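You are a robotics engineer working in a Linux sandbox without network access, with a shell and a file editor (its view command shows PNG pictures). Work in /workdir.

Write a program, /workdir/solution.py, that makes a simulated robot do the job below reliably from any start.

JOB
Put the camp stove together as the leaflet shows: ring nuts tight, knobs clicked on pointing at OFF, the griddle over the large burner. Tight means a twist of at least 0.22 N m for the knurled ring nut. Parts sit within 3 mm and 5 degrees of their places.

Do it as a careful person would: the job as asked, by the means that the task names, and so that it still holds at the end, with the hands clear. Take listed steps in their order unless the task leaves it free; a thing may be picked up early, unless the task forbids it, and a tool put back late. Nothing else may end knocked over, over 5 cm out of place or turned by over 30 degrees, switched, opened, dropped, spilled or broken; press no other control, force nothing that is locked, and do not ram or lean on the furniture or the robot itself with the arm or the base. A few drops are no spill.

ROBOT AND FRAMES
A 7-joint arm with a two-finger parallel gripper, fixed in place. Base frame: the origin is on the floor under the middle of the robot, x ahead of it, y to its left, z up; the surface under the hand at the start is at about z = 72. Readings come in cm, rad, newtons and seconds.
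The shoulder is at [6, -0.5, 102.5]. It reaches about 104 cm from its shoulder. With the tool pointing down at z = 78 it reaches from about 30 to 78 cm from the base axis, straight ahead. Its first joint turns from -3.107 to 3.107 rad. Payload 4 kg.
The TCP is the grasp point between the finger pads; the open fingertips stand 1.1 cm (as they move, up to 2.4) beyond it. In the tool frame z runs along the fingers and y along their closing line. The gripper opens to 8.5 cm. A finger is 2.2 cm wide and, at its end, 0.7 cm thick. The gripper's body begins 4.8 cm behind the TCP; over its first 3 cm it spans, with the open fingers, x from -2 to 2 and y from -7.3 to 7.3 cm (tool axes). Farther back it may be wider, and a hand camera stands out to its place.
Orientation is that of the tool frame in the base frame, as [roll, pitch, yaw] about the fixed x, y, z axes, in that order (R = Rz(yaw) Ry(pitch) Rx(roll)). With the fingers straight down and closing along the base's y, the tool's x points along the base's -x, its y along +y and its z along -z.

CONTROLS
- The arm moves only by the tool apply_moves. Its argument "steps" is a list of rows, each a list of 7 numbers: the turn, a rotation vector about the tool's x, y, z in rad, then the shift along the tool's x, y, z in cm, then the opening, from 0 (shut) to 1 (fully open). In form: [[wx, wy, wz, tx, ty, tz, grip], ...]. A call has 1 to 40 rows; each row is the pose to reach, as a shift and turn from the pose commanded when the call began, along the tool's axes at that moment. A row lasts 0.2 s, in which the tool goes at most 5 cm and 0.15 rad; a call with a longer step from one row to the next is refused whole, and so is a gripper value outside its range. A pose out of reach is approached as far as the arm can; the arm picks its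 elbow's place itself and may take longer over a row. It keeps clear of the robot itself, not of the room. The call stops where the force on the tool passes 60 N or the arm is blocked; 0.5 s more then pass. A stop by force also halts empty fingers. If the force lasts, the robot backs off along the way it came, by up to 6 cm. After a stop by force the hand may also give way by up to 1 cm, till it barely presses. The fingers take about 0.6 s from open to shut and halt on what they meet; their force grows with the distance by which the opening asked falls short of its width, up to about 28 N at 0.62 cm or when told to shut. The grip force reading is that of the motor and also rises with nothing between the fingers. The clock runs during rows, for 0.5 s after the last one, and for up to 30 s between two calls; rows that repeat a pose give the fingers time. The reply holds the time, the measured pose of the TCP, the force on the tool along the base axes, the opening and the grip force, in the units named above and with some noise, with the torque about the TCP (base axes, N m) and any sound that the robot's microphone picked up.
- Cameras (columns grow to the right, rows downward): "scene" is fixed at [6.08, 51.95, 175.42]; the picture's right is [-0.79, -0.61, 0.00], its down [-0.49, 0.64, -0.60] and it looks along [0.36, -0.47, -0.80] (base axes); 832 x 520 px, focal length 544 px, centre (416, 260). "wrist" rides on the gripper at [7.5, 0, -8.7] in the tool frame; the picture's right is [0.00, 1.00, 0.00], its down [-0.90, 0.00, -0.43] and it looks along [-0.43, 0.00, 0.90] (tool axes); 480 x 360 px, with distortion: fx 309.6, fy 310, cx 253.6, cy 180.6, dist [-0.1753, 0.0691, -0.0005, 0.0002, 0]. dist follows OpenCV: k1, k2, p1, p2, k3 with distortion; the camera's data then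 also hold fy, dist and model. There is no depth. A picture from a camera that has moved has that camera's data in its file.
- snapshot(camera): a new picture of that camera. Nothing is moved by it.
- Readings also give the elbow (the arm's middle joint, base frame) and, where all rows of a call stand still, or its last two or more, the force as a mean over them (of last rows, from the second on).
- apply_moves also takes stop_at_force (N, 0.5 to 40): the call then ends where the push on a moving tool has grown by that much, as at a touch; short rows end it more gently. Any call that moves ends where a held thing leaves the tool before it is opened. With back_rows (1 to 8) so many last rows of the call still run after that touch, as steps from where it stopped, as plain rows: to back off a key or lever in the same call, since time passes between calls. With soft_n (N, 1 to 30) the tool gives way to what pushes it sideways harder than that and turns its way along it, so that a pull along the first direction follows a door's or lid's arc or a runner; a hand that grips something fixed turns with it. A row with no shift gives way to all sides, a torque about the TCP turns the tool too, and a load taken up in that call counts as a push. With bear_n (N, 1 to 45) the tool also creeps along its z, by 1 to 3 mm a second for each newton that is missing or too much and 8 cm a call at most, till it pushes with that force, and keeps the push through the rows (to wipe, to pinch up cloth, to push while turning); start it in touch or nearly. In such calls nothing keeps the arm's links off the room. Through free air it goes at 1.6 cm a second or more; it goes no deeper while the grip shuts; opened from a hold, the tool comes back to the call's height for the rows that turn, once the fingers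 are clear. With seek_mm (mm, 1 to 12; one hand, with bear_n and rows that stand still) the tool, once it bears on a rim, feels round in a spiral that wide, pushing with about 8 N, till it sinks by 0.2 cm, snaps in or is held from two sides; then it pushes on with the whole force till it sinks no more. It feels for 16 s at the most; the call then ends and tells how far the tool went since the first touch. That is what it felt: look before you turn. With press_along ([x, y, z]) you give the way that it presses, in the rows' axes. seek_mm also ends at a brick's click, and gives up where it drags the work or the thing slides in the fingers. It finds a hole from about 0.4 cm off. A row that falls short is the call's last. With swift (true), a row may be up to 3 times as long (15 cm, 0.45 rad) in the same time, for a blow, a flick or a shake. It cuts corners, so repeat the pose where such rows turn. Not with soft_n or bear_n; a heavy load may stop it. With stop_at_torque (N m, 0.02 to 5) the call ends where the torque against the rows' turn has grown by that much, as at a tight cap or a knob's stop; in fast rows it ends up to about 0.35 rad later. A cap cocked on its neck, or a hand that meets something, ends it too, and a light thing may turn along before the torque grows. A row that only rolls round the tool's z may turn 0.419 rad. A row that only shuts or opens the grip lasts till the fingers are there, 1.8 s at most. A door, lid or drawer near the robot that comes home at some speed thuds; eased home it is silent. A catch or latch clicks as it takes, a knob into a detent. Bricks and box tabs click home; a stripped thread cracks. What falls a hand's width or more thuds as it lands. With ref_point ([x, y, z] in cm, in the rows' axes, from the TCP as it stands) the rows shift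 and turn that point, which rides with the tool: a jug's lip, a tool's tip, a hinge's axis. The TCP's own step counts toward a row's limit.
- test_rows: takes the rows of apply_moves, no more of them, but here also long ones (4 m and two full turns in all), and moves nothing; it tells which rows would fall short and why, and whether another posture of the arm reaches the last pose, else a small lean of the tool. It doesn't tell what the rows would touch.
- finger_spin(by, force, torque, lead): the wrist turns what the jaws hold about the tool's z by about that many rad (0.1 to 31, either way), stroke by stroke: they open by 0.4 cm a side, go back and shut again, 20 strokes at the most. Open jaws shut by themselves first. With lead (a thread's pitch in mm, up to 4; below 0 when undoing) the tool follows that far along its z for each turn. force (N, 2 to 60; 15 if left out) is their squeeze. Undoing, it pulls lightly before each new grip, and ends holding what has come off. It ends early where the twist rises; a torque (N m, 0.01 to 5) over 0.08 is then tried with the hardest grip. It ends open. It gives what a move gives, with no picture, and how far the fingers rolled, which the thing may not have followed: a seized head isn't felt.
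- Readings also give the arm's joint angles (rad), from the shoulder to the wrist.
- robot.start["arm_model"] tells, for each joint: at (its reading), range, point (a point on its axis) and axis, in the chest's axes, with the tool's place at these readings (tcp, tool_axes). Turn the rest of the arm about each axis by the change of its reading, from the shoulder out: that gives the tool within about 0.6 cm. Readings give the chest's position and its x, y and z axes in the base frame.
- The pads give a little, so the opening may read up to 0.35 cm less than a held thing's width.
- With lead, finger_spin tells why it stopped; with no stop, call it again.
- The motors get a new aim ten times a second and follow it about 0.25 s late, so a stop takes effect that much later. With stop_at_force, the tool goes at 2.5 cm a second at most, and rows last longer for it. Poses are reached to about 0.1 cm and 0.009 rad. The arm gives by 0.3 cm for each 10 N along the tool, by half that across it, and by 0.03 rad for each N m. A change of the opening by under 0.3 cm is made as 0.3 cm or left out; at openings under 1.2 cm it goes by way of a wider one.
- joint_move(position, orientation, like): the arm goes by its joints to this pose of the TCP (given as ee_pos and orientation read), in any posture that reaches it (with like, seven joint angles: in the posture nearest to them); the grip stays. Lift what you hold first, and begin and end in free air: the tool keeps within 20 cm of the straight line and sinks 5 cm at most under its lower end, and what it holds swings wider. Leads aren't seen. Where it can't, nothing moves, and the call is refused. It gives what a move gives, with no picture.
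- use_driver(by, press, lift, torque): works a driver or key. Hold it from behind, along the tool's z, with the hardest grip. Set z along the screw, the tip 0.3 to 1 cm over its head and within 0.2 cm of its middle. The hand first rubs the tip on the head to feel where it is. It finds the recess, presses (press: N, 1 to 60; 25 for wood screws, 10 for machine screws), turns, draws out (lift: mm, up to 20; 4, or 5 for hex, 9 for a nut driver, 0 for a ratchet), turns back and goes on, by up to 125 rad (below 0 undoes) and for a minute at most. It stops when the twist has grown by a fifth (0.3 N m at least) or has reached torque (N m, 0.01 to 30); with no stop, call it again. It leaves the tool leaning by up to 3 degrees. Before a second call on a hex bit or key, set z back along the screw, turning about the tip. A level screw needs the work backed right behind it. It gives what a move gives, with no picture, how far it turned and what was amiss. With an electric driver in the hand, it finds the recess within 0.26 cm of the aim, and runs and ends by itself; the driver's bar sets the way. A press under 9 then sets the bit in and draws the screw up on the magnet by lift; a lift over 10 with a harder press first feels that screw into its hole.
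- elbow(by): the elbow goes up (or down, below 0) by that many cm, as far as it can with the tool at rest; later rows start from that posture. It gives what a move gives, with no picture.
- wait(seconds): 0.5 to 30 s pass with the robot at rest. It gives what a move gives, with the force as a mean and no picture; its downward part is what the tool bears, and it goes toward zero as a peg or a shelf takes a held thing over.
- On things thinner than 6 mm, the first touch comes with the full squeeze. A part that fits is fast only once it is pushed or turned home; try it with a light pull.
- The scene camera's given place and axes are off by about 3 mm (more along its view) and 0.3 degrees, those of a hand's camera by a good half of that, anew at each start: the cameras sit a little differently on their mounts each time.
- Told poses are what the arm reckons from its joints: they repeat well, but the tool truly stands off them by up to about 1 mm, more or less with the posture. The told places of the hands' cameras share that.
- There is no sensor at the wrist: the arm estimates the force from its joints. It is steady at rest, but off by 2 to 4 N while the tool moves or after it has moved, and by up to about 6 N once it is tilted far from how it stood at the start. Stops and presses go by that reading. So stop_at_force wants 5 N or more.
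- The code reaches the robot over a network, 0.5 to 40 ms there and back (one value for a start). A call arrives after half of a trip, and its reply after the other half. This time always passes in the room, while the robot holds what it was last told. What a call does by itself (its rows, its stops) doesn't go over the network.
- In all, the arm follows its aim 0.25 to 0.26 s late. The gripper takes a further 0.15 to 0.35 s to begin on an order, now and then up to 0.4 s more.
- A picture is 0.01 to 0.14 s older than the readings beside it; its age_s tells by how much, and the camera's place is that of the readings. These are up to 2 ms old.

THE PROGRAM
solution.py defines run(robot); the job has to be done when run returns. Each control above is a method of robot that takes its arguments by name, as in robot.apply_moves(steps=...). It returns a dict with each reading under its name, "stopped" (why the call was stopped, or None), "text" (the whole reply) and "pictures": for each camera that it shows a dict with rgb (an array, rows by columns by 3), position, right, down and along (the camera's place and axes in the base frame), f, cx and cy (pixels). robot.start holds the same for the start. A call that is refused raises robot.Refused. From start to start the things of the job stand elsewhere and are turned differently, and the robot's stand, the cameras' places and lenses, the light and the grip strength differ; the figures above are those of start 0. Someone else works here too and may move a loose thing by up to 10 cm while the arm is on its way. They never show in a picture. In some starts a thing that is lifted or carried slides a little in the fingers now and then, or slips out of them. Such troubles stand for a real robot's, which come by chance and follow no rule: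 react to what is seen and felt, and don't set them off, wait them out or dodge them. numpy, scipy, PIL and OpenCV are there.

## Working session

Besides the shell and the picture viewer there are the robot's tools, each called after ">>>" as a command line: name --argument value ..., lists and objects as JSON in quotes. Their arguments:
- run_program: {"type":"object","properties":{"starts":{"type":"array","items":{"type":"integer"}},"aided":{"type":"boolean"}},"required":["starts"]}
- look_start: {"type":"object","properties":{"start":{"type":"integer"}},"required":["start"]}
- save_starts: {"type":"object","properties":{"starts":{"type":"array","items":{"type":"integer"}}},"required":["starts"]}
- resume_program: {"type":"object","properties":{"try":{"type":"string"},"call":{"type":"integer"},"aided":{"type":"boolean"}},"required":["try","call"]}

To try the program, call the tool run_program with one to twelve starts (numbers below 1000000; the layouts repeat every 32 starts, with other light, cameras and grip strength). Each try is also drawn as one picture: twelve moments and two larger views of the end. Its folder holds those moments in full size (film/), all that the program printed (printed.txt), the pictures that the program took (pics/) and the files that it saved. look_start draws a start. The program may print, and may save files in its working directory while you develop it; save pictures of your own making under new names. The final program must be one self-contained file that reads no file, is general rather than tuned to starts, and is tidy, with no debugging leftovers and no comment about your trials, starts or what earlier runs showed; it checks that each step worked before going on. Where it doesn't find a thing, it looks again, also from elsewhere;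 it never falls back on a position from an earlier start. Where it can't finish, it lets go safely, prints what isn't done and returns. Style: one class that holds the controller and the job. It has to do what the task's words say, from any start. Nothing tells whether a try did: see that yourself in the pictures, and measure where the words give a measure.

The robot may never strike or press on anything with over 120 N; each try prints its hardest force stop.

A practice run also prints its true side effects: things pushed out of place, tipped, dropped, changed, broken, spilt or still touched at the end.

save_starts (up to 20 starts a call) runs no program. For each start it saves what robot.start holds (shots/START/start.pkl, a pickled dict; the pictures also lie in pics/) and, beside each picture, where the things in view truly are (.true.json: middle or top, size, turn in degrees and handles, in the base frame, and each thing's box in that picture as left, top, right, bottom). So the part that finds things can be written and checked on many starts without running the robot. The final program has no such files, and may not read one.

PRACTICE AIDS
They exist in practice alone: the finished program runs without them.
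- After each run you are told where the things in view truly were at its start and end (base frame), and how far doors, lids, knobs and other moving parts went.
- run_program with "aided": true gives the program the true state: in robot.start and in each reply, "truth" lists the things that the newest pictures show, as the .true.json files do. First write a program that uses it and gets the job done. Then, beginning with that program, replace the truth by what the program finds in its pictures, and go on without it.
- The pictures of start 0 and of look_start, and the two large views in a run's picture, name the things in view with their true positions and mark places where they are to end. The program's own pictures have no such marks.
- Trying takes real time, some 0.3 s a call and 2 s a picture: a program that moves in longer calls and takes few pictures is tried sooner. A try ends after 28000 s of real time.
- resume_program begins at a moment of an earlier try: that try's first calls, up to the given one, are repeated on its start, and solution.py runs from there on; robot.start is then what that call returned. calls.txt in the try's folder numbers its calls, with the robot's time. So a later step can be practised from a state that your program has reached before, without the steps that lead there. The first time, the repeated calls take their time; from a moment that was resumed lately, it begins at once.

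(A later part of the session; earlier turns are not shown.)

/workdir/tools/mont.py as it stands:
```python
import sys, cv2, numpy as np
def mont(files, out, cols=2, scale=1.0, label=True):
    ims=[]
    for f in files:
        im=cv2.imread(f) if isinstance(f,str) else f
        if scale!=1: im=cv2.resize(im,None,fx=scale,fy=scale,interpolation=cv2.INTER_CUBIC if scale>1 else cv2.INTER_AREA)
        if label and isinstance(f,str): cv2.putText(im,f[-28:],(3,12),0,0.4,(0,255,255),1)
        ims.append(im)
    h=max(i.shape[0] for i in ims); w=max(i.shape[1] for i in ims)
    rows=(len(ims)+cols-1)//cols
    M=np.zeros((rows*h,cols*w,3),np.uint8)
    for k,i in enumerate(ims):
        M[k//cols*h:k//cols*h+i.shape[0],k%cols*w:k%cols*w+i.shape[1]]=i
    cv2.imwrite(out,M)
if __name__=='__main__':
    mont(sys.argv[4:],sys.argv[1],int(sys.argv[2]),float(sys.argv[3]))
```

```bash
cd /workdir && python3 - <<'EOF'
import pickle,numpy as np
from scipy.optimize import least_squares
d=pickle.load(open('shots/3/start.pkl','rb'))
p=d['pictures']['scene']
def ray(u,v): return p['along']+p['right']*(u-p['cx'])/p['f']+p['down']*(v-p['cy'])/p['f']
def hit(u,v,z):
    r=ray(u,v); return p['position']+r*(z-p['position'][2])/r[2]
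A=hit(1329-832,779-520,72.5);B=hit(1490-832,945-520,72.5)
for z in range(90,104,2):
    C=hit(1413-832,645-520,z);D=hit(1631-832,811-520,z)
    print(z,C,D,np.linalg.norm(C-D),np.linalg.norm(A-B),(C-A)@(B-A))
EOF
cat > tools/base.py <<'EOF'
import math, pickle, time
import numpy as np, cv2
from scipy.spatial.transform import Rotation as Rot

def Rz(a): return Rot.from_euler('z',a).as_matrix()
def Ry(a): return Rot.from_euler('y',a).as_matrix()
def Rx(a): return Rot.from_euler('x',a).as_matrix()
DOWN=np.diag([-1.,1.,-1.])
def tool_rot(yaw,tilt=0.):
    "fingers down, closing across heading yaw; tilt leans the tips toward the heading"
    return Rz(yaw)@Ry(-tilt)@DOWN
CAM_P=np.array([7.5,0,-8.7])
class Base:
    def __init__(s,robot):
        s.robot=robot; s.grip=1.; s.take(robot.start); s.log=[]; s.n=0
    def take(s,r):
        s.r=r
        if 'ee_pos' in r:
            s.p=np.array(r['ee_pos'],float); s.R=Rot.from_euler('xyz',r['orientation']).as_matrix()
        return r
    def rows(s,way,step=4.5,turn=0.14):
        rows=[];p0,R0=s.p,s.R
        for p,R,g in way:
            rv=Rot.from_matrix(R0.T@R).as_rotvec()
            n=max(1,math.ceil(np.linalg.norm(p-p0)/step),math.ceil(np.linalg.norm(rv)/turn))
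            for k in range(1,n+1):
                pk=p0+(p-p0)*k/n; Rk=R0@Rot.from_rotvec(rv*k/n).as_matrix()
                rows.append([*Rot.from_matrix(s.R.T@Rk).as_rotvec(),*(s.R.T@(pk-s.p)),g])
            p0,R0=p,R
        return [[float(v) for v in r] for r in rows]
    def go(s,p=None,R=None,g=None,step=4.5,turn=0.14,hold=0,**kw):
        p=s.p if p is None else np.array(p,float); R=s.R if R is None else R
        if g is not None: s.grip=g
        while True:
            rows=s.rows([(p,R,s.grip)],step,turn); rows+=[rows[-1]]*hold
            r=s.take(s.robot.apply_moves(steps=rows[:40],**kw))
            if len(rows)<=40 or r['stopped']: return r
    def snap(s,name=None,cam='wrist'):
        r=s.robot.snapshot(camera=cam)
        pic=r['pictures'][cam]
        s.n+=1
        rec=dict(pic=pic,p=s.p.copy(),R=s.R.copy(),truth=r.get('truth'),name=name,width=s.r.get('width'))
        pickle.dump(rec,open(f'v_{s.n:03d}_{name}.pkl','wb'))
        cv2.imwrite(f'v_{s.n:03d}_{name}.png',pic['rgb'][...,::-1])
        return r
    def look(s,target,yaw,pitch,dist,name=None):
        "camera axis through target; pitch = angle of the camera axis from straight down"
        R=tool_rot(yaw,pitch-math.atan2(.4303,.9027))
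        al=R@np.array([-.4303,0,.9027])
        p=np.array(target)-al*dist-R@CAM_P
        s.go(p,R)
        return s.snap(name)
EOF
cat > tools/ex1.py <<'EOF'
def run(robot):
    b=Base(robot)
    print(robot.start.keys(), [m for m in dir(robot) if not m.startswith('_')])
    t=time.time()
    r=b.go([45,-10,104],tool_rot(0))
    print(time.time()-t, r.keys(), r['text'], {k:v.keys() for k,v in r.get('pictures',{}).items()})
    r=b.snap('first'); print(r.keys(), r['text'])
    ctr=np.array([77.5,-34.5,84.5]); up=np.array([.48,0.035,.875]); rt=np.array([.07,-1,0])
    b.look(ctr,0.07,1.05,38,'leaf')
    for i,a in enumerate((6,-1,-8)):
        for j,c in enumerate((-14,-5,5,14)[::1 if i%2==0 else -1]):
            r=b.look(ctr+up*a+rt*c,0.07,0.95,19,f'leaf{i}{j}')
            print(b.r['ee_pos'],b.r['stopped'])
EOF
cat tools/base.py tools/ex1.py > solution.py
```

```text
90 [92.21678781 -6.55183867 90.        ] [ 96.06093102 -53.09080916  90.        ] 46.69746471719852 40.811213649233025 -262.57818523722676
92 [90.32095404 -8.19497048 92.        ] [ 94.06605968 -53.5349465   92.        ] 45.494386919512095 40.811213649233025 -201.2135279242343
94 [88.42512027 -9.8381023  94.        ] [ 92.07118834 -53.97908384  94.        ] 44.29130912182567 40.811213649233025 -139.84887061124206
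96 [ 86.5292865  -11.48123411  96.        ] [ 90.076317   -54.42322118  96.        ] 43.08823132413926 40.811213649233025 -78.48421329825017
98 [ 84.63345273 -13.12436592  98.        ] [ 88.08144566 -54.86735852  98.        ] 41.885153526452825 40.811213649233025 -17.11955598525767
100 [ 82.73761896 -14.76749774 100.        ] [ 86.08657432 -55.31149586 100.        ] 40.68207572876641 40.811213649233025 44.245101327734524
102 [ 80.84178519 -16.41062955 102.        ] [ 84.09170298 -55.7556332  102.        ] 39.478997931079974 40.811213649233025 105.60975864072705
```

>>> run_program --starts '[3]'

```text
start 3: the program ran to its end; ended at 19 s after 28 calls; force stops 0; side effects: none; picture: runs/004_start3/film.png
truly, at the start (base frame, cm): camp stove body middle [44.6, 5.0, 75.9], turned -90.0 degrees; drip bowl middle [60.0, -18.3, 72.7], turned -74.0 degrees; large burner cup middle [33.8, -38.1, 73.2], turned 125.0 degrees; large flame ring middle [41.4, -26.4, 72.7], turned -92.0 degrees; large burner top middle [32.8, 30.7, 72.6], turned 122.0 degrees; pan support middle [65.7, 27.1, 75.3], turned 131.0 degrees; drip bowl middle [60.6, -33.9, 72.7], turned 9.0 degrees; small burner cup middle [51.1, -38.0, 73.2], turned 167.0 degrees; small flame ring middle [50.6, -30.7, 72.7], turned 149.0 degrees; small burner top middle [31.1, -25.7, 72.6], turned -10.0 degrees; pan support middle [48.8, 50.4, 75.3], turned 7.0 degrees; short wind shield middle [63.1, 10.4, 78.0], turned -91.0 degrees; short wind shield middle [62.9, -4.4, 78.0], turned -91.0 degrees; long wind shield middle [67.2, 2.9, 78.0], turned -91.0 degrees; pitta griddle middle [44.6, 28.4, 73.8], turned -88.0 degrees; knurled ring nut middle [41.4, -15.3, 72.5], turned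 28.0 degrees
truly, at the end (base frame, cm): camp stove body middle [44.6, 5.0, 75.9], turned -90.0 degrees; drip bowl middle [60.0, -18.3, 72.7], turned -74.0 degrees; large burner cup middle [33.8, -38.1, 73.2], turned 125.0 degrees; large flame ring middle [41.4, -26.4, 72.7], turned -92.0 degrees; large burner top middle [32.8, 30.7, 72.6], turned 122.0 degrees; pan support middle [65.7, 27.1, 75.3], turned 131.0 degrees; drip bowl middle [60.6, -33.9, 72.7], turned 9.0 degrees; small burner cup middle [51.1, -38.0, 73.2], turned 167.0 degrees; small flame ring middle [50.6, -30.7, 72.7], turned 149.0 degrees; small burner top middle [31.1, -25.7, 72.6], turned -10.0 degrees; pan support middle [48.8, 50.4, 75.3], turned 7.0 degrees; short wind shield middle [63.1, 10.4, 78.0], turned -91.0 degrees; short wind shield middle [62.9, -4.4, 78.0], turned -91.0 degrees; long wind shield middle [67.2, 2.9, 78.0], turned -91.0 degrees; pitta griddle middle [44.6, 28.4, 73.8], turned -88.0 degrees; control knob middle [44.3, -40.9, 73.1], turned 36.0 degrees
dict_keys(['stopped', 'text', 'time', 'ee_pos', 'orientation', 'ft_force', 'torque', 'width', 'finger_force', 'joint angles', 'elbow', 'chest position', 'chest axes', 'pictures', 'arm_model']) ['Refused', 'start']
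1.5262224674224854 dict_keys(['stopped', 'text', 'time', 'ee_pos', 'orientation', 'ft_force', 'torque', 'width', 'finger_force', 'joint angles', 'elbow', "joints allow a turn about the tool's z of", 'chest position', 'chest axes', 'pictures']) time: 2.9
ee_pos: [45.04, -9.92, 104.07]
orientation: [3.141, 0.0, -3.14]
ft_force: [1.3, 0.9, 0.3]
torque: [0.02, 0.16, 0.07]
width: 8.51
finger_force: 0.1
joint angles: [-0.944, 0.393, -0.99, 1.576, 0.333, 1.354, 3.06]
elbow: [14.52, -13.1, 141.59]
joints allow a turn about the tool's z of: [6.283, -0.698]
chest position: [0.01, 0.01, 102.48]
chest axes: [[1.0, 0.0, 0.0], [0.0, 1.0, 0.0], [0.0, 0.0, 1.0]] {}
dict_keys(['stopped', 'text', 'taken', 'pictures']) taken
[74.73, -20.63, 96.84] None
[75.13, -26.61, 96.85] None
[75.06, -26.83, 96.83] None
[75.06, -26.82, 96.82] None
[75.03, -27.02, 96.7] None
[74.91, -27.38, 96.56] None
[71.92, -29.79, 90.76] None
[71.41, -20.94, 90.6] None
[67.98, -21.05, 84.62] None
[68.66, -30.12, 84.58] None
[68.78, -32.72, 84.58] None
[68.85, -32.84, 84.61] None
```

```bash
cd /workdir && ls runs/004_start3 runs/004_start3/pics; cat runs/004_start3/calls.txt | head -30; python3 tools/mont.py tmp/a.png 2 2 runs/004_start3/v_00[2-5]*.png
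```

```text
runs/004_start3:
calls.txt
film
film.png
pics
printed.txt
solution.py
v_001_first.pkl
v_001_first.png
v_002_leaf.pkl
v_002_leaf.png
v_003_leaf00.pkl
v_003_leaf00.png
v_004_leaf01.pkl
v_004_leaf01.png
v_005_leaf02.pkl
v_005_leaf02.png
v_006_leaf03.pkl
v_006_leaf03.png
v_007_leaf10.pkl
v_007_leaf10.png
v_008_leaf11.pkl
v_008_leaf11.png
v_009_leaf12.pkl
v_009_leaf12.png
v_010_leaf13.pkl
v_010_leaf13.png
v_011_leaf20.pkl
v_011_leaf20.png
v_012_leaf21.pkl
v_012_leaf21.png
v_013_leaf22.pkl
v_013_leaf22.png
v_014_leaf23.pkl
v_014_leaf23.png

runs/004_start3/pics:
000_scene.json
000_scene.png
000_wrist.json
000_wrist.png
002_wrist.json
002_wrist.png
005_wrist.json
005_wrist.png
007_wrist.json
007_wrist.png
009_wrist.json
009_wrist.png
011_wrist.json
011_wrist.png
014_wrist.json
014_wrist.png
016_wrist.json
016_wrist.png
018_wrist.json
018_wrist.png
020_wrist.json
020_wrist.png
022_wrist.json
022_wrist.png
024_wrist.json
024_wrist.png
027_wrist.json
027_wrist.png
029_wrist.json
029_wrist.png
031_wrist.json
031_wrist.png
1 2.9 s apply_moves
2 2.9 s snapshot
3 5.6 s apply_moves
4 5.7 s snapshot
5 7.4 s apply_moves
6 7.4 s snapshot
7 8.8 s apply_moves
8 8.8 s snapshot
9 10.3 s apply_moves
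10 10.3 s snapshot
11 11.1 s apply_moves
12 11.1 s snapshot
13 11.9 s apply_moves
14 11.9 s snapshot
15 12.7 s apply_moves
16 12.7 s snapshot
17 13.9 s apply_moves
18 13.9 s snapshot
19 14.9 s apply_moves
20 14.9 s snapshot
21 16.1 s apply_moves
22 16.1 s snapshot
23 17.2 s apply_moves
24 17.3 s snapshot
25 18.3 s apply_moves
26 18.3 s snapshot
27 19.1 s apply_moves
28 19.1 s snapshot
```

View /workdir/tmp/a.png

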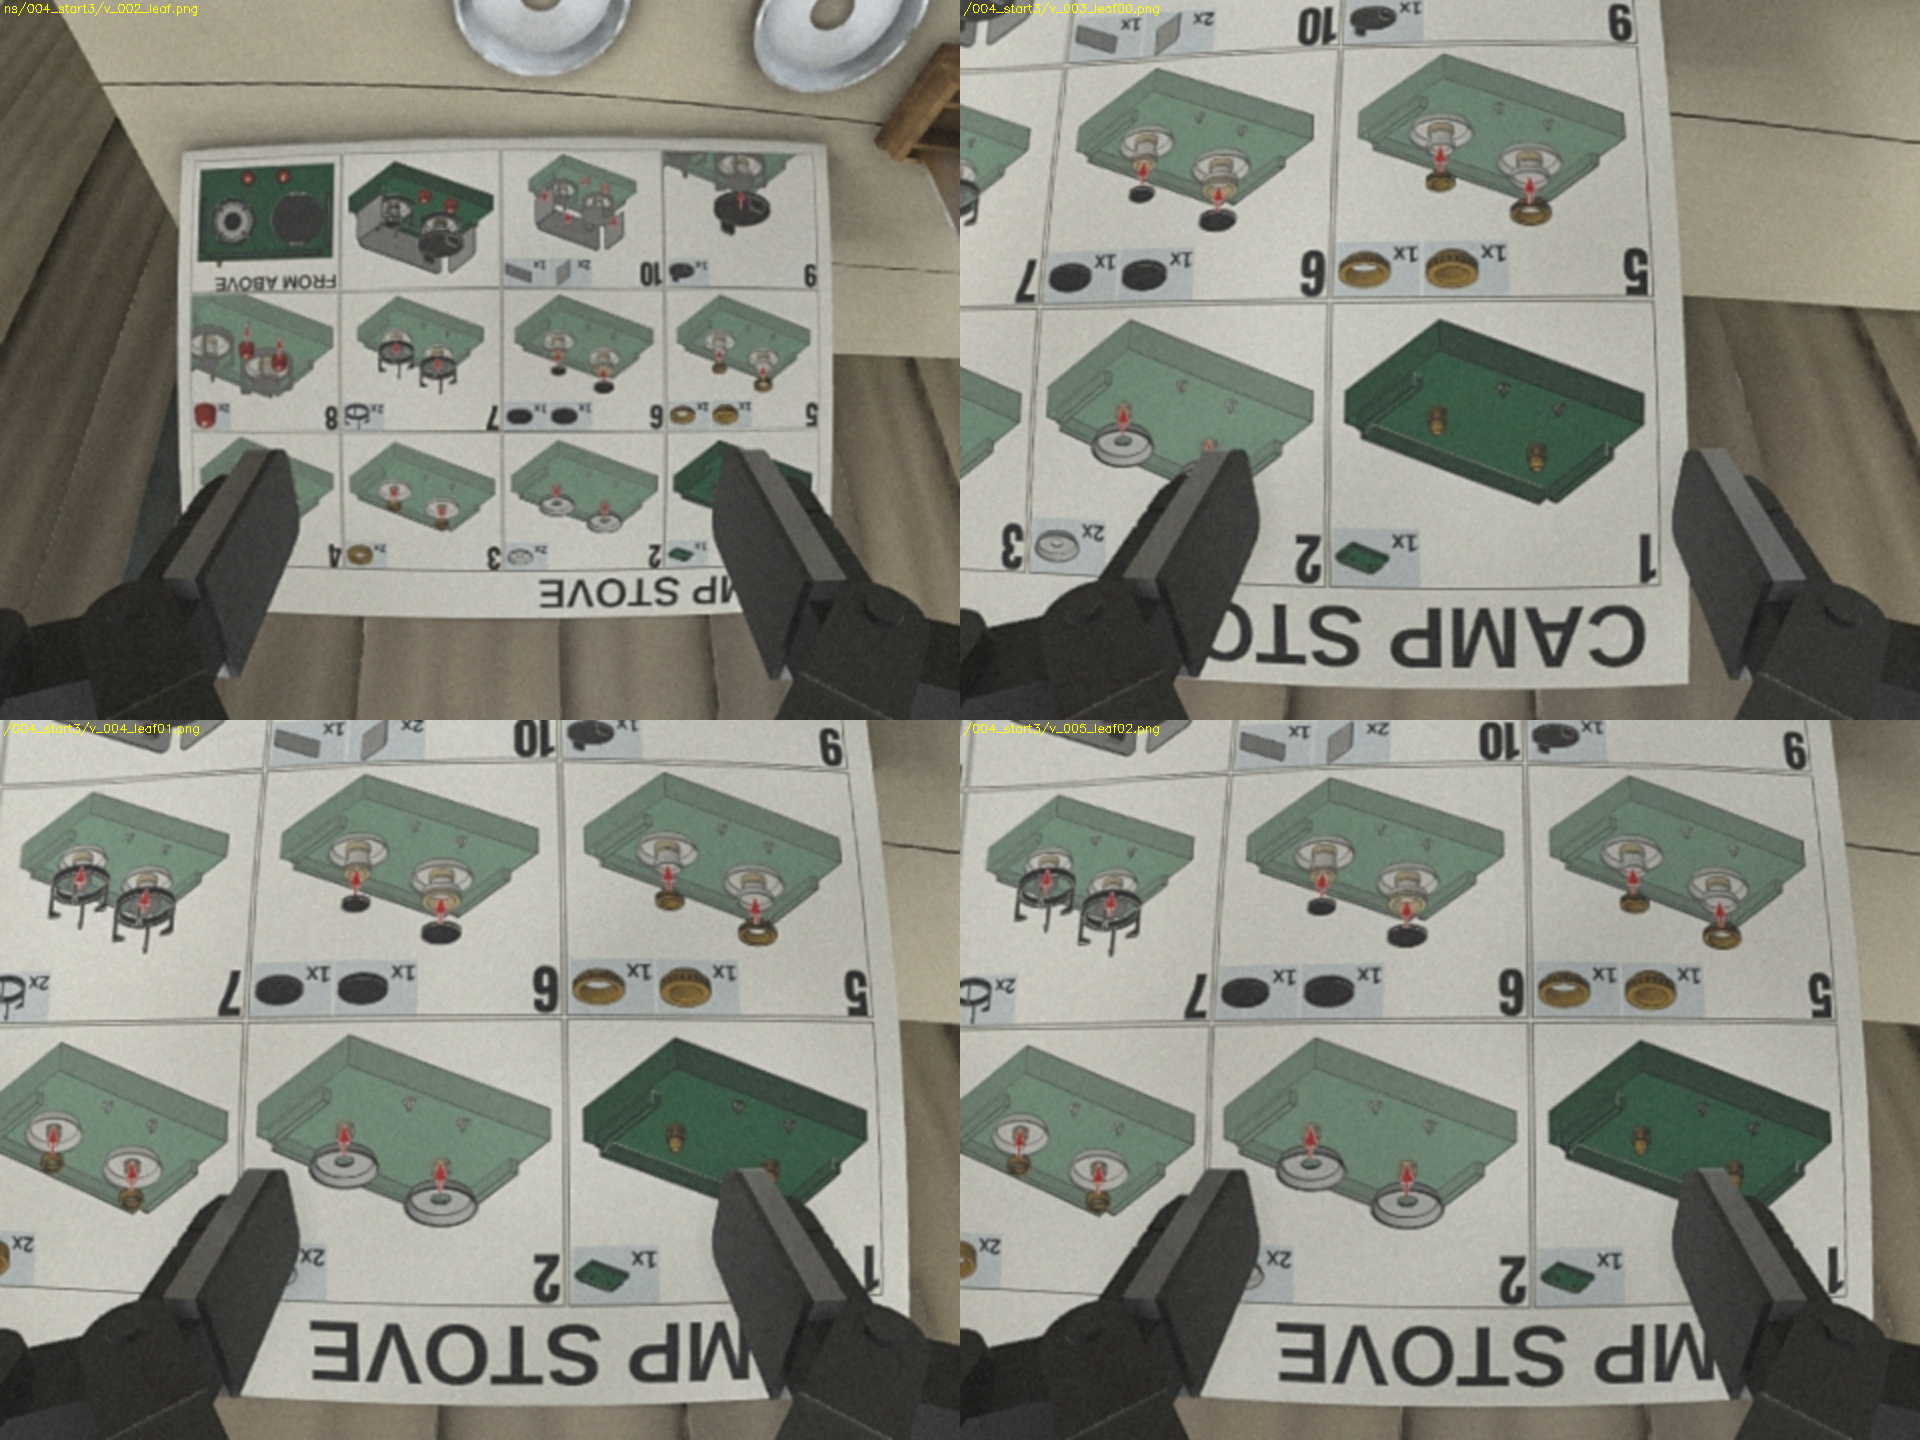

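```bash
cd /workdir && python3 - <<'EOF'
import cv2,sys,glob
sys.path.insert(0,'tools')
from mont import mont
fs=sorted(glob.glob('runs/004_start3/v_01[1-4]*.png'))
ims=[cv2.imread(f)[::-1,::-1][100:].copy() for f in (fs[0],fs[3])]
mont(ims,'tmp/a.png',1,3.2)
EOF
```

```text
(no output)
```

View /workdir/tmp/a.png

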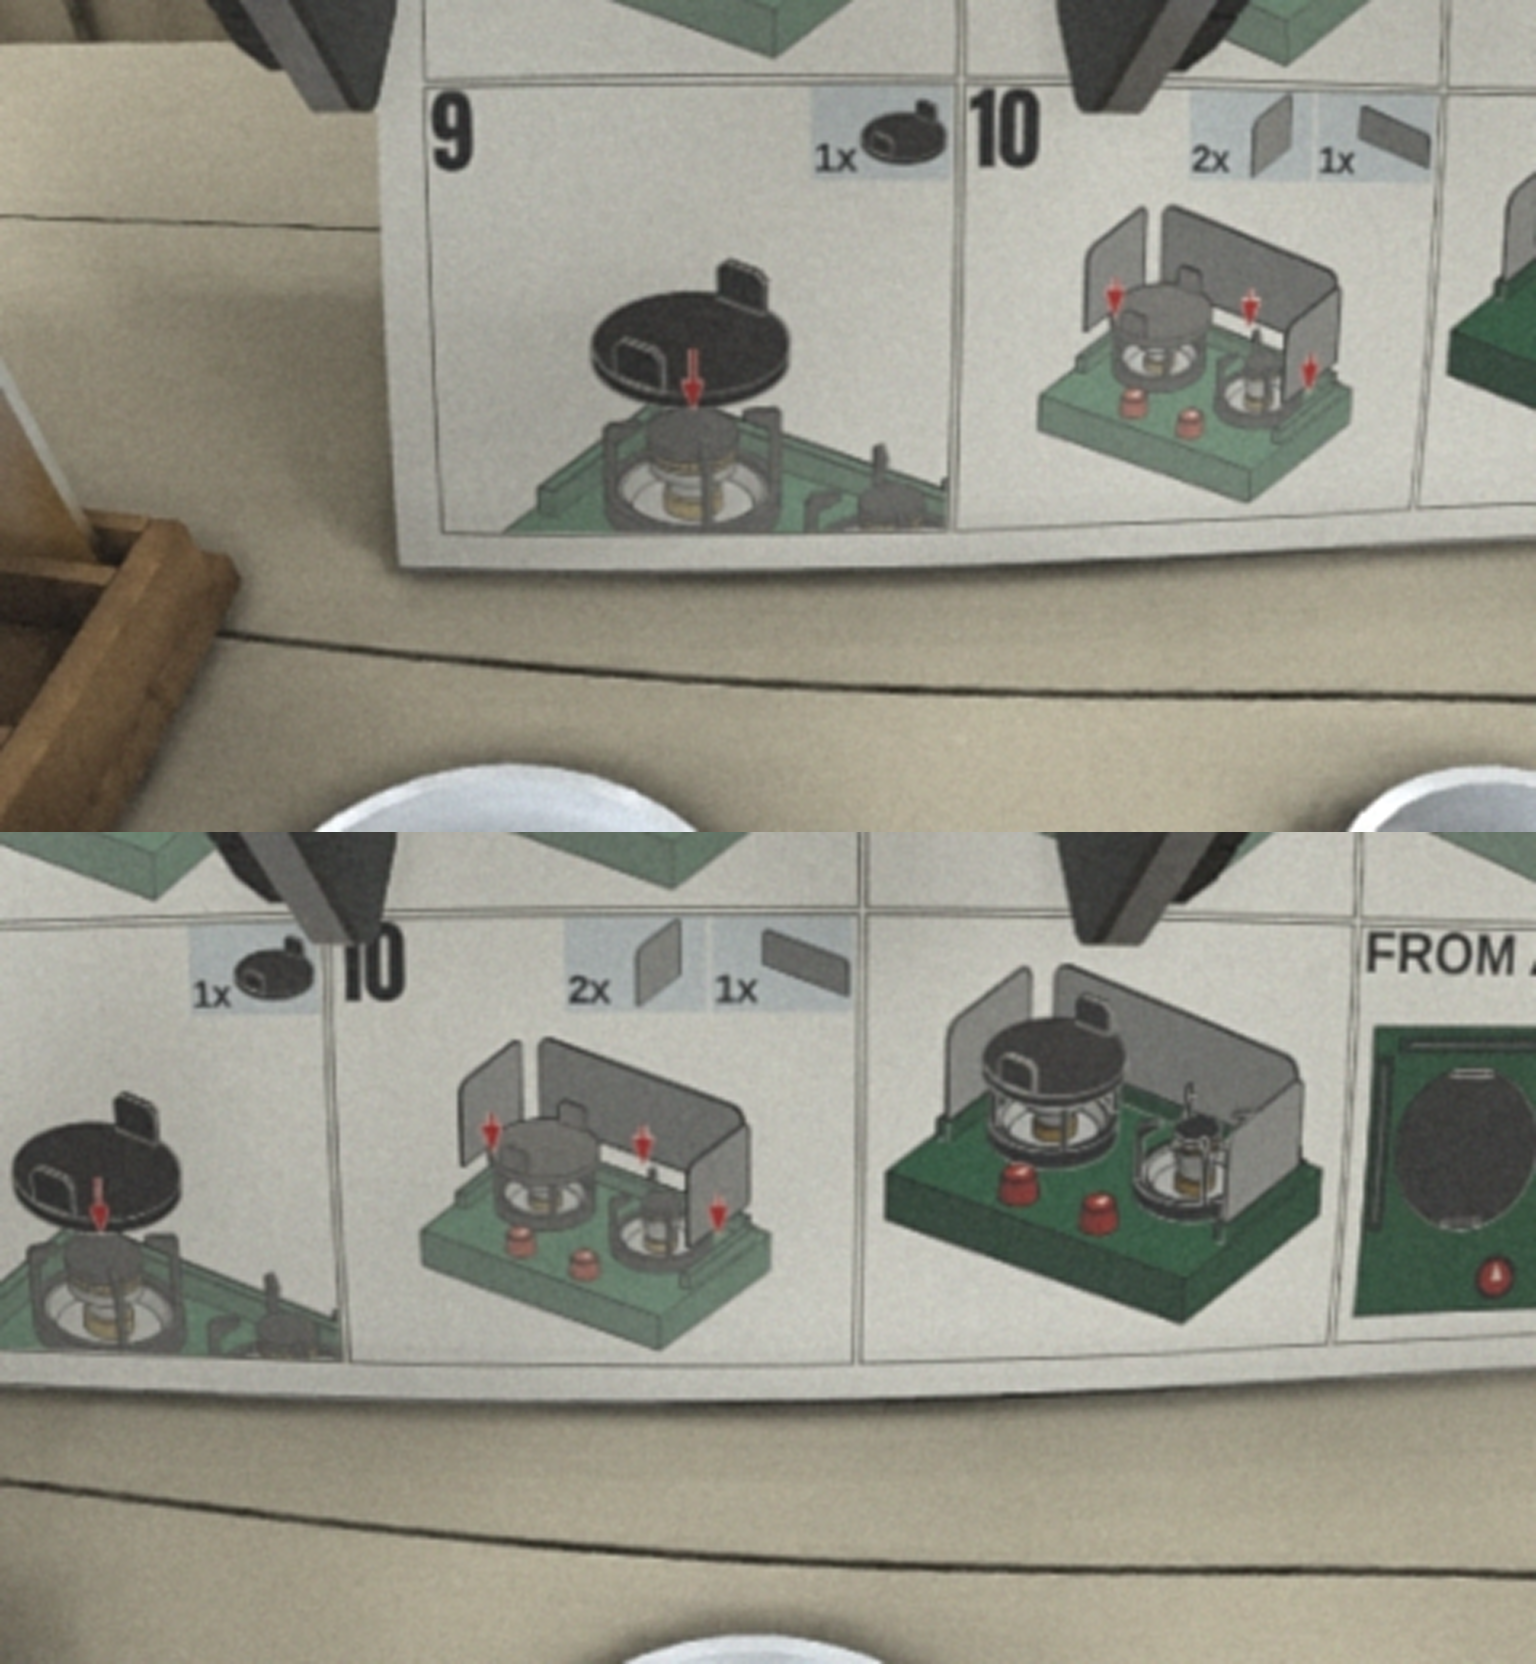

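```bash
cd /workdir && cat > tools/base.py <<'EOF'
import math, pickle, time
import numpy as np, cv2
from scipy.spatial.transform import Rotation as Rot

def Rz(a): return Rot.from_euler('z',a).as_matrix()
def Ry(a): return Rot.from_euler('y',a).as_matrix()
def wrap(a): return (a+math.pi)%(2*math.pi)-math.pi
DOWN=np.diag([1.,-1.,-1.])
AXIS=np.array([6.,0.])
def tool_rot(yaw,tilt=0.):
    "fingers down, camera side toward yaw; tilt leans the tips toward the camera side"
    return Rz(yaw)@Ry(-tilt)@DOWN
def azim(p): return math.atan2(p[1]-AXIS[1],p[0]-AXIS[0])
def split(R):
    z=R[:,2]; ax=np.cross([0,0,-1.],z); n=np.linalg.norm(ax)
    lean=ax/n*math.atan2(n,-z[2]) if n>1e-9 else np.zeros(3)
    R0=Rot.from_rotvec(-lean).as_matrix()@R
    return math.atan2(R0[1,0],R0[0,0]),lean
CAM_P=np.array([7.5,0,-8.7])
class Base:
    def __init__(s,robot):
        s.robot=robot; s.take(robot.start); s.grip=1. ; s.n=0
    def take(s,r):
        s.r=r
        if 'ee_pos' in r:
            s.p=np.array(r['ee_pos'],float); s.R=Rot.from_euler('xyz',r['orientation']).as_matrix(); s.q=r['joint angles']
        return r
    def row(s,p,R): return [float(v) for v in [*Rot.from_matrix(s.R.T@R).as_rotvec(),*(s.R.T@(p-s.p)),s.grip]]
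    def path(s,p,R,step,turn,polar):
        y0,l0=split(s.R); y1,l1=split(R); a0,a1=azim(s.p),azim(p)
        r0,r1=np.linalg.norm(s.p[:2]-AXIS),np.linalg.norm(p[:2]-AXIS)
        if polar:
            k0=s.q[6]+wrap(y0-a0-s.q[6]); k1=wrap(y1-a1); dy=k1-k0+a1-a0
        else: dy=wrap(y1-y0)
        L=math.hypot(max(r0,r1)*(a1-a0),math.hypot(r1-r0,p[2]-s.p[2])) if polar else np.linalg.norm(p-s.p)
        n=max(1,math.ceil(L/step),math.ceil((abs(dy)+np.linalg.norm(l1-l0))/turn))
        out=[]
        for t in np.arange(1,n+1)/n:
            pk=s.p+(p-s.p)*t
            if polar:
                a=a0+(a1-a0)*t; pk[:2]=AXIS+(r0+(r1-r0)*t)*np.array([math.cos(a),math.sin(a)])
            out.append((pk,Rot.from_rotvec(l0+(l1-l0)*t).as_matrix()@tool_rot(y0+dy*t)))
        return out
    def go(s,p=None,R=None,g=None,step=4.5,turn=0.14,hold=0,polar=False,**kw):
        p=s.p if p is None else np.array(p,float); R=s.R if R is None else R
        if g is not None: s.grip=g
        while True:
            rows=[s.row(*x) for x in s.path(p,R,step,turn,polar)]; rows+=[rows[-1]]*hold
            r=s.take(s.robot.apply_moves(steps=rows[:40],**kw))
            if len(rows)<=40 or r['stopped']: return r
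    def travel(s,p,R,z=92):
        p=np.array(p,float)
        if s.p[2]<z-.5: s.go([*s.p[:2],z])
        s.go([*p[:2],max(z,p[2])],R,polar=True)
        r=s.go(p,R)
        e=np.linalg.norm(s.p-p)
        if e>.4: print('short by',e,s.q,r['text'][-300:])
        return r
    def snap(s,name=None,cam='wrist'):
        r=s.robot.snapshot(camera=cam)
        pic=r['pictures'][cam]
        s.n+=1
        rec=dict(pic=pic,p=s.p.copy(),R=s.R.copy(),truth=r.get('truth'),name=name,width=s.r.get('width'))
        pickle.dump(rec,open(f'v_{s.n:03d}_{name}.pkl','wb'))
        cv2.imwrite(f'v_{s.n:03d}_{name}.png',pic['rgb'][...,::-1])
        return r
    def look(s,target,roll,pitch,dist,name=None,z=92):
        "camera axis through target; pitch = angle of the camera axis from straight down"
        R=tool_rot(azim(target)+roll,math.atan2(.4303,.9027)-pitch)
        al=R@np.array([-.4303,0,.9027])
        p=np.array(target)-al*dist-R@CAM_P
        s.travel(p,R,z)
        return s.snap(name)
    def say(s,tag=''):
        r=s.r
        print(tag,'t',r['time'],'p',r['ee_pos'],'o',r['orientation'],'F',r['ft_force'],'T',r['torque'],'w',r['width'],r['finger_force'],'stop',r['stopped'],{k:v for k,v in r.items() if k not in ('stopped','text','time','ee_pos','orientation','ft_force','torque','width','finger_force','joint angles','elbow','chest position','chest axes','pictures','truth','arm_model',"joints allow a turn about the tool's z of")})
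EOF
cat > tools/ex2.py <<'EOF'
def run(robot):
    b=Base(robot)
    P={'nut':(41.4,-15.3,72.6),'lring':(41.4,-26.4,72.7),'stop':(31.1,-25.7,72.6),'lcup':(33.8,-38.1,73.2),'knob':(44.3,-40.9,73.1),'scup':(51.1,-38,73.2),'sring':(50.6,-30.7,72.7),'bowl':(60.6,-33.9,72.7)}
    for k,p in P.items():
        b.look(p,-1.6,0.0,15,k+'_top',z=80)
        b.look(p,-1.6,1.0,16,k+'_obl',z=82)
    b.look((60.6,-33.9,72.7),-1.6,0.0,25,'hi',z=90)
    b.look((46.6,-1,77),-1.6,0.0,16,'post_top')
    b.look((46.6,-1,77),-1.6,1.0,17,'post_obl')
    b.look((38,5,77),-1.6,0.0,16,'spindle_top')
    b.look((38,5,77),-1.6,1.0,17,'spindle_obl')
    b.look((44.6,5,77),0,0.0,32,'body_top')
    b.look((52,16,77),0,0.0,16,'corner_top')
    b.look((63,3,78),0,0.0,26,'rack_top')
    b.look((64,12,76),1.6,0.7,24,'rack_obl')
    b.look((44.6,28.4,74),1.6,0.0,19,'grid_top')
    b.look((44.6,28.4,74),1.6,1.0,21,'grid_obl')
    b.look((48.8,50.4,75),1.6,0.0,21,'sup_top')
    b.look((48.8,50.4,75),1.6,1.05,22,'sup_obl')
    b.look((32.8,30.7,72.6),1.6,0.0,15,'ltop_top')
    b.look((32.8,30.7,72.6),1.6,1.05,17,'ltop_obl')
    ctr=np.array([77.5,-34.5,84.5]); up=np.array([.48,0.035,.875]); rt=np.array([.07,-1,0])
    b.travel([50,-20,100],tool_rot(0))
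    for a,c in ((-8,14),(-1,14),(-1,5),(6,14)):
        R=tool_rot(0.07+math.pi+(.15),math.atan2(.4303,.9027)-1.0)
        al=R@np.array([-.4303,0,.9027])
        p=ctr+up*a+rt*c-al*16.5-R@CAM_P
        b.go([p[0]-8,p[1],max(p[2],92)],R,polar=True)
        b.go(p,R); b.snap('leaf'); b.say()
EOF
cat tools/base.py tools/ex2.py > solution.py
```

```text
(no output)
```

>>> run_program --starts '[3]' --aided true

```text
start 3: the program ran to its end; ended at 161 s after 136 calls; force stops 0; side effects: none; picture: runs/005_start3/film.png
truly, at the start (base frame, cm): camp stove body middle [44.6, 5.0, 75.9], turned -90.0 degrees; drip bowl middle [60.0, -18.3, 72.7], turned -74.0 degrees; large burner cup middle [33.8, -38.1, 73.2], turned 125.0 degrees; large flame ring middle [41.4, -26.4, 72.7], turned -92.0 degrees; large burner top middle [32.8, 30.7, 72.6], turned 122.0 degrees; pan support middle [65.7, 27.1, 75.3], turned 131.0 degrees; drip bowl middle [60.6, -33.9, 72.7], turned 9.0 degrees; small burner cup middle [51.1, -38.0, 73.2], turned 167.0 degrees; small flame ring middle [50.6, -30.7, 72.7], turned 149.0 degrees; small burner top middle [31.1, -25.7, 72.6], turned -10.0 degrees; pan support middle [48.8, 50.4, 75.3], turned 7.0 degrees; short wind shield middle [63.1, 10.4, 78.0], turned -91.0 degrees; short wind shield middle [62.9, -4.4, 78.0], turned -91.0 degrees; long wind shield middle [67.2, 2.9, 78.0], turned -91.0 degrees; pitta griddle middle [44.6, 28.4, 73.8], turned -88.0 degrees; knurled ring nut middle [41.4, -15.3, 72.5], turned 28.0 degrees
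truly, at the end (base frame, cm): camp stove body middle [44.6, 5.0, 75.9], turned -90.0 degrees; drip bowl middle [60.0, -18.3, 72.7], turned -74.0 degrees; large burner cup middle [33.8, -38.1, 73.2], turned 125.0 degrees; large flame ring middle [41.4, -26.4, 72.7], turned -92.0 degrees; large burner top middle [32.8, 30.7, 72.6], turned 122.0 degrees; pan support middle [65.7, 27.1, 75.3], turned 131.0 degrees; drip bowl middle [60.6, -33.9, 72.7], turned 9.0 degrees; small burner cup middle [51.1, -38.0, 73.2], turned 167.0 degrees; small flame ring middle [50.6, -30.7, 72.7], turned 149.0 degrees; small burner top middle [31.1, -25.7, 72.6], turned -10.0 degrees; pan support middle [48.8, 50.4, 75.3], turned 7.0 degrees; short wind shield middle [63.1, 10.4, 78.0], turned -91.0 degrees; short wind shield middle [62.9, -4.4, 78.0], turned -91.0 degrees; long wind shield middle [67.2, 2.9, 78.0], turned -91.0 degrees; pitta griddle middle [44.6, 28.4, 73.8], turned -88.0 degrees; knurled ring nut middle [41.4, -15.3, 72.5], turned 28.0 degrees
short by 0.6045138409284548 [0.51, 0.904, 0.813, 1.96, -0.298, 0.654, -1.623] .3]
width: 8.58
finger_force: 1.5
joint angles: [0.51, 0.904, 0.813, 1.96, -0.298, 0.654, -1.623]
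elbow: [35.51, 15.61, 128.2]
joints allow a turn about the tool's z of: [2.094, -6.109]
chest position: [-0.01, 0.0, 102.48]
chest axes: [[1.0, 0.0, 0.0002], [0.0, 1.0, 0.0001], [-0.0002, -0.0001, 1.0]]
 t 150.0 p [71.74, -49.44, 83.08] o [3.141, 0.555, -2.925] F [1.4, 2.1, 1.4] T [-0.24, 0.25, -0.26] w 8.51 0.1 stop None {}
 t 153.8 p [71.57, -49.08, 90.25] o [-3.136, 0.558, -2.924] F [0.3, 1.4, 0.8] T [0.0, 0.08, -0.25] w 8.51 0.0 stop None {'out of reach, approached as far as the arm can': 'row 2 (row 2: joint 4 at its end (1 is at the shoulder); short by 3.8 cm and 0.0 rad)'}
 t 158.1 p [74.56, -40.04, 89.26] o [-3.14, 0.552, -2.915] F [0.6, 3.0, 0.9] T [-0.24, 0.14, -0.36] w 8.51 0.0 stop None {}
 t 161.4 p [70.33, -48.8, 95.04] o [-3.134, 0.559, -2.921] F [0.0, 2.2, 1.0] T [-0.05, 0.16, -0.45] w 8.51 0.0 stop None {'out of reach, approached as far as the arm can': 'row 1 (row 1: joint 4 at its end (1 is at the shoulder); short by 4.3 cm and 0.017 rad)'}
```

```bash
cd /workdir; python3 - <<'EOF'
import cv2,sys,glob
sys.path.insert(0,'tools')
from mont import mont
fs=sorted(glob.glob('runs/005_start3/v_0*.png'))
ims=[cv2.imread(f)[100:260,170:340].copy() for f in fs[:14]]
mont(ims,'tmp/a.png',4,2.8)
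mont(fs[14:22],'tmp/b.png',3,1.4)
mont(fs[22:31],'tmp/c.png',3,1.4)
EOF
```

```text
(no output)
```

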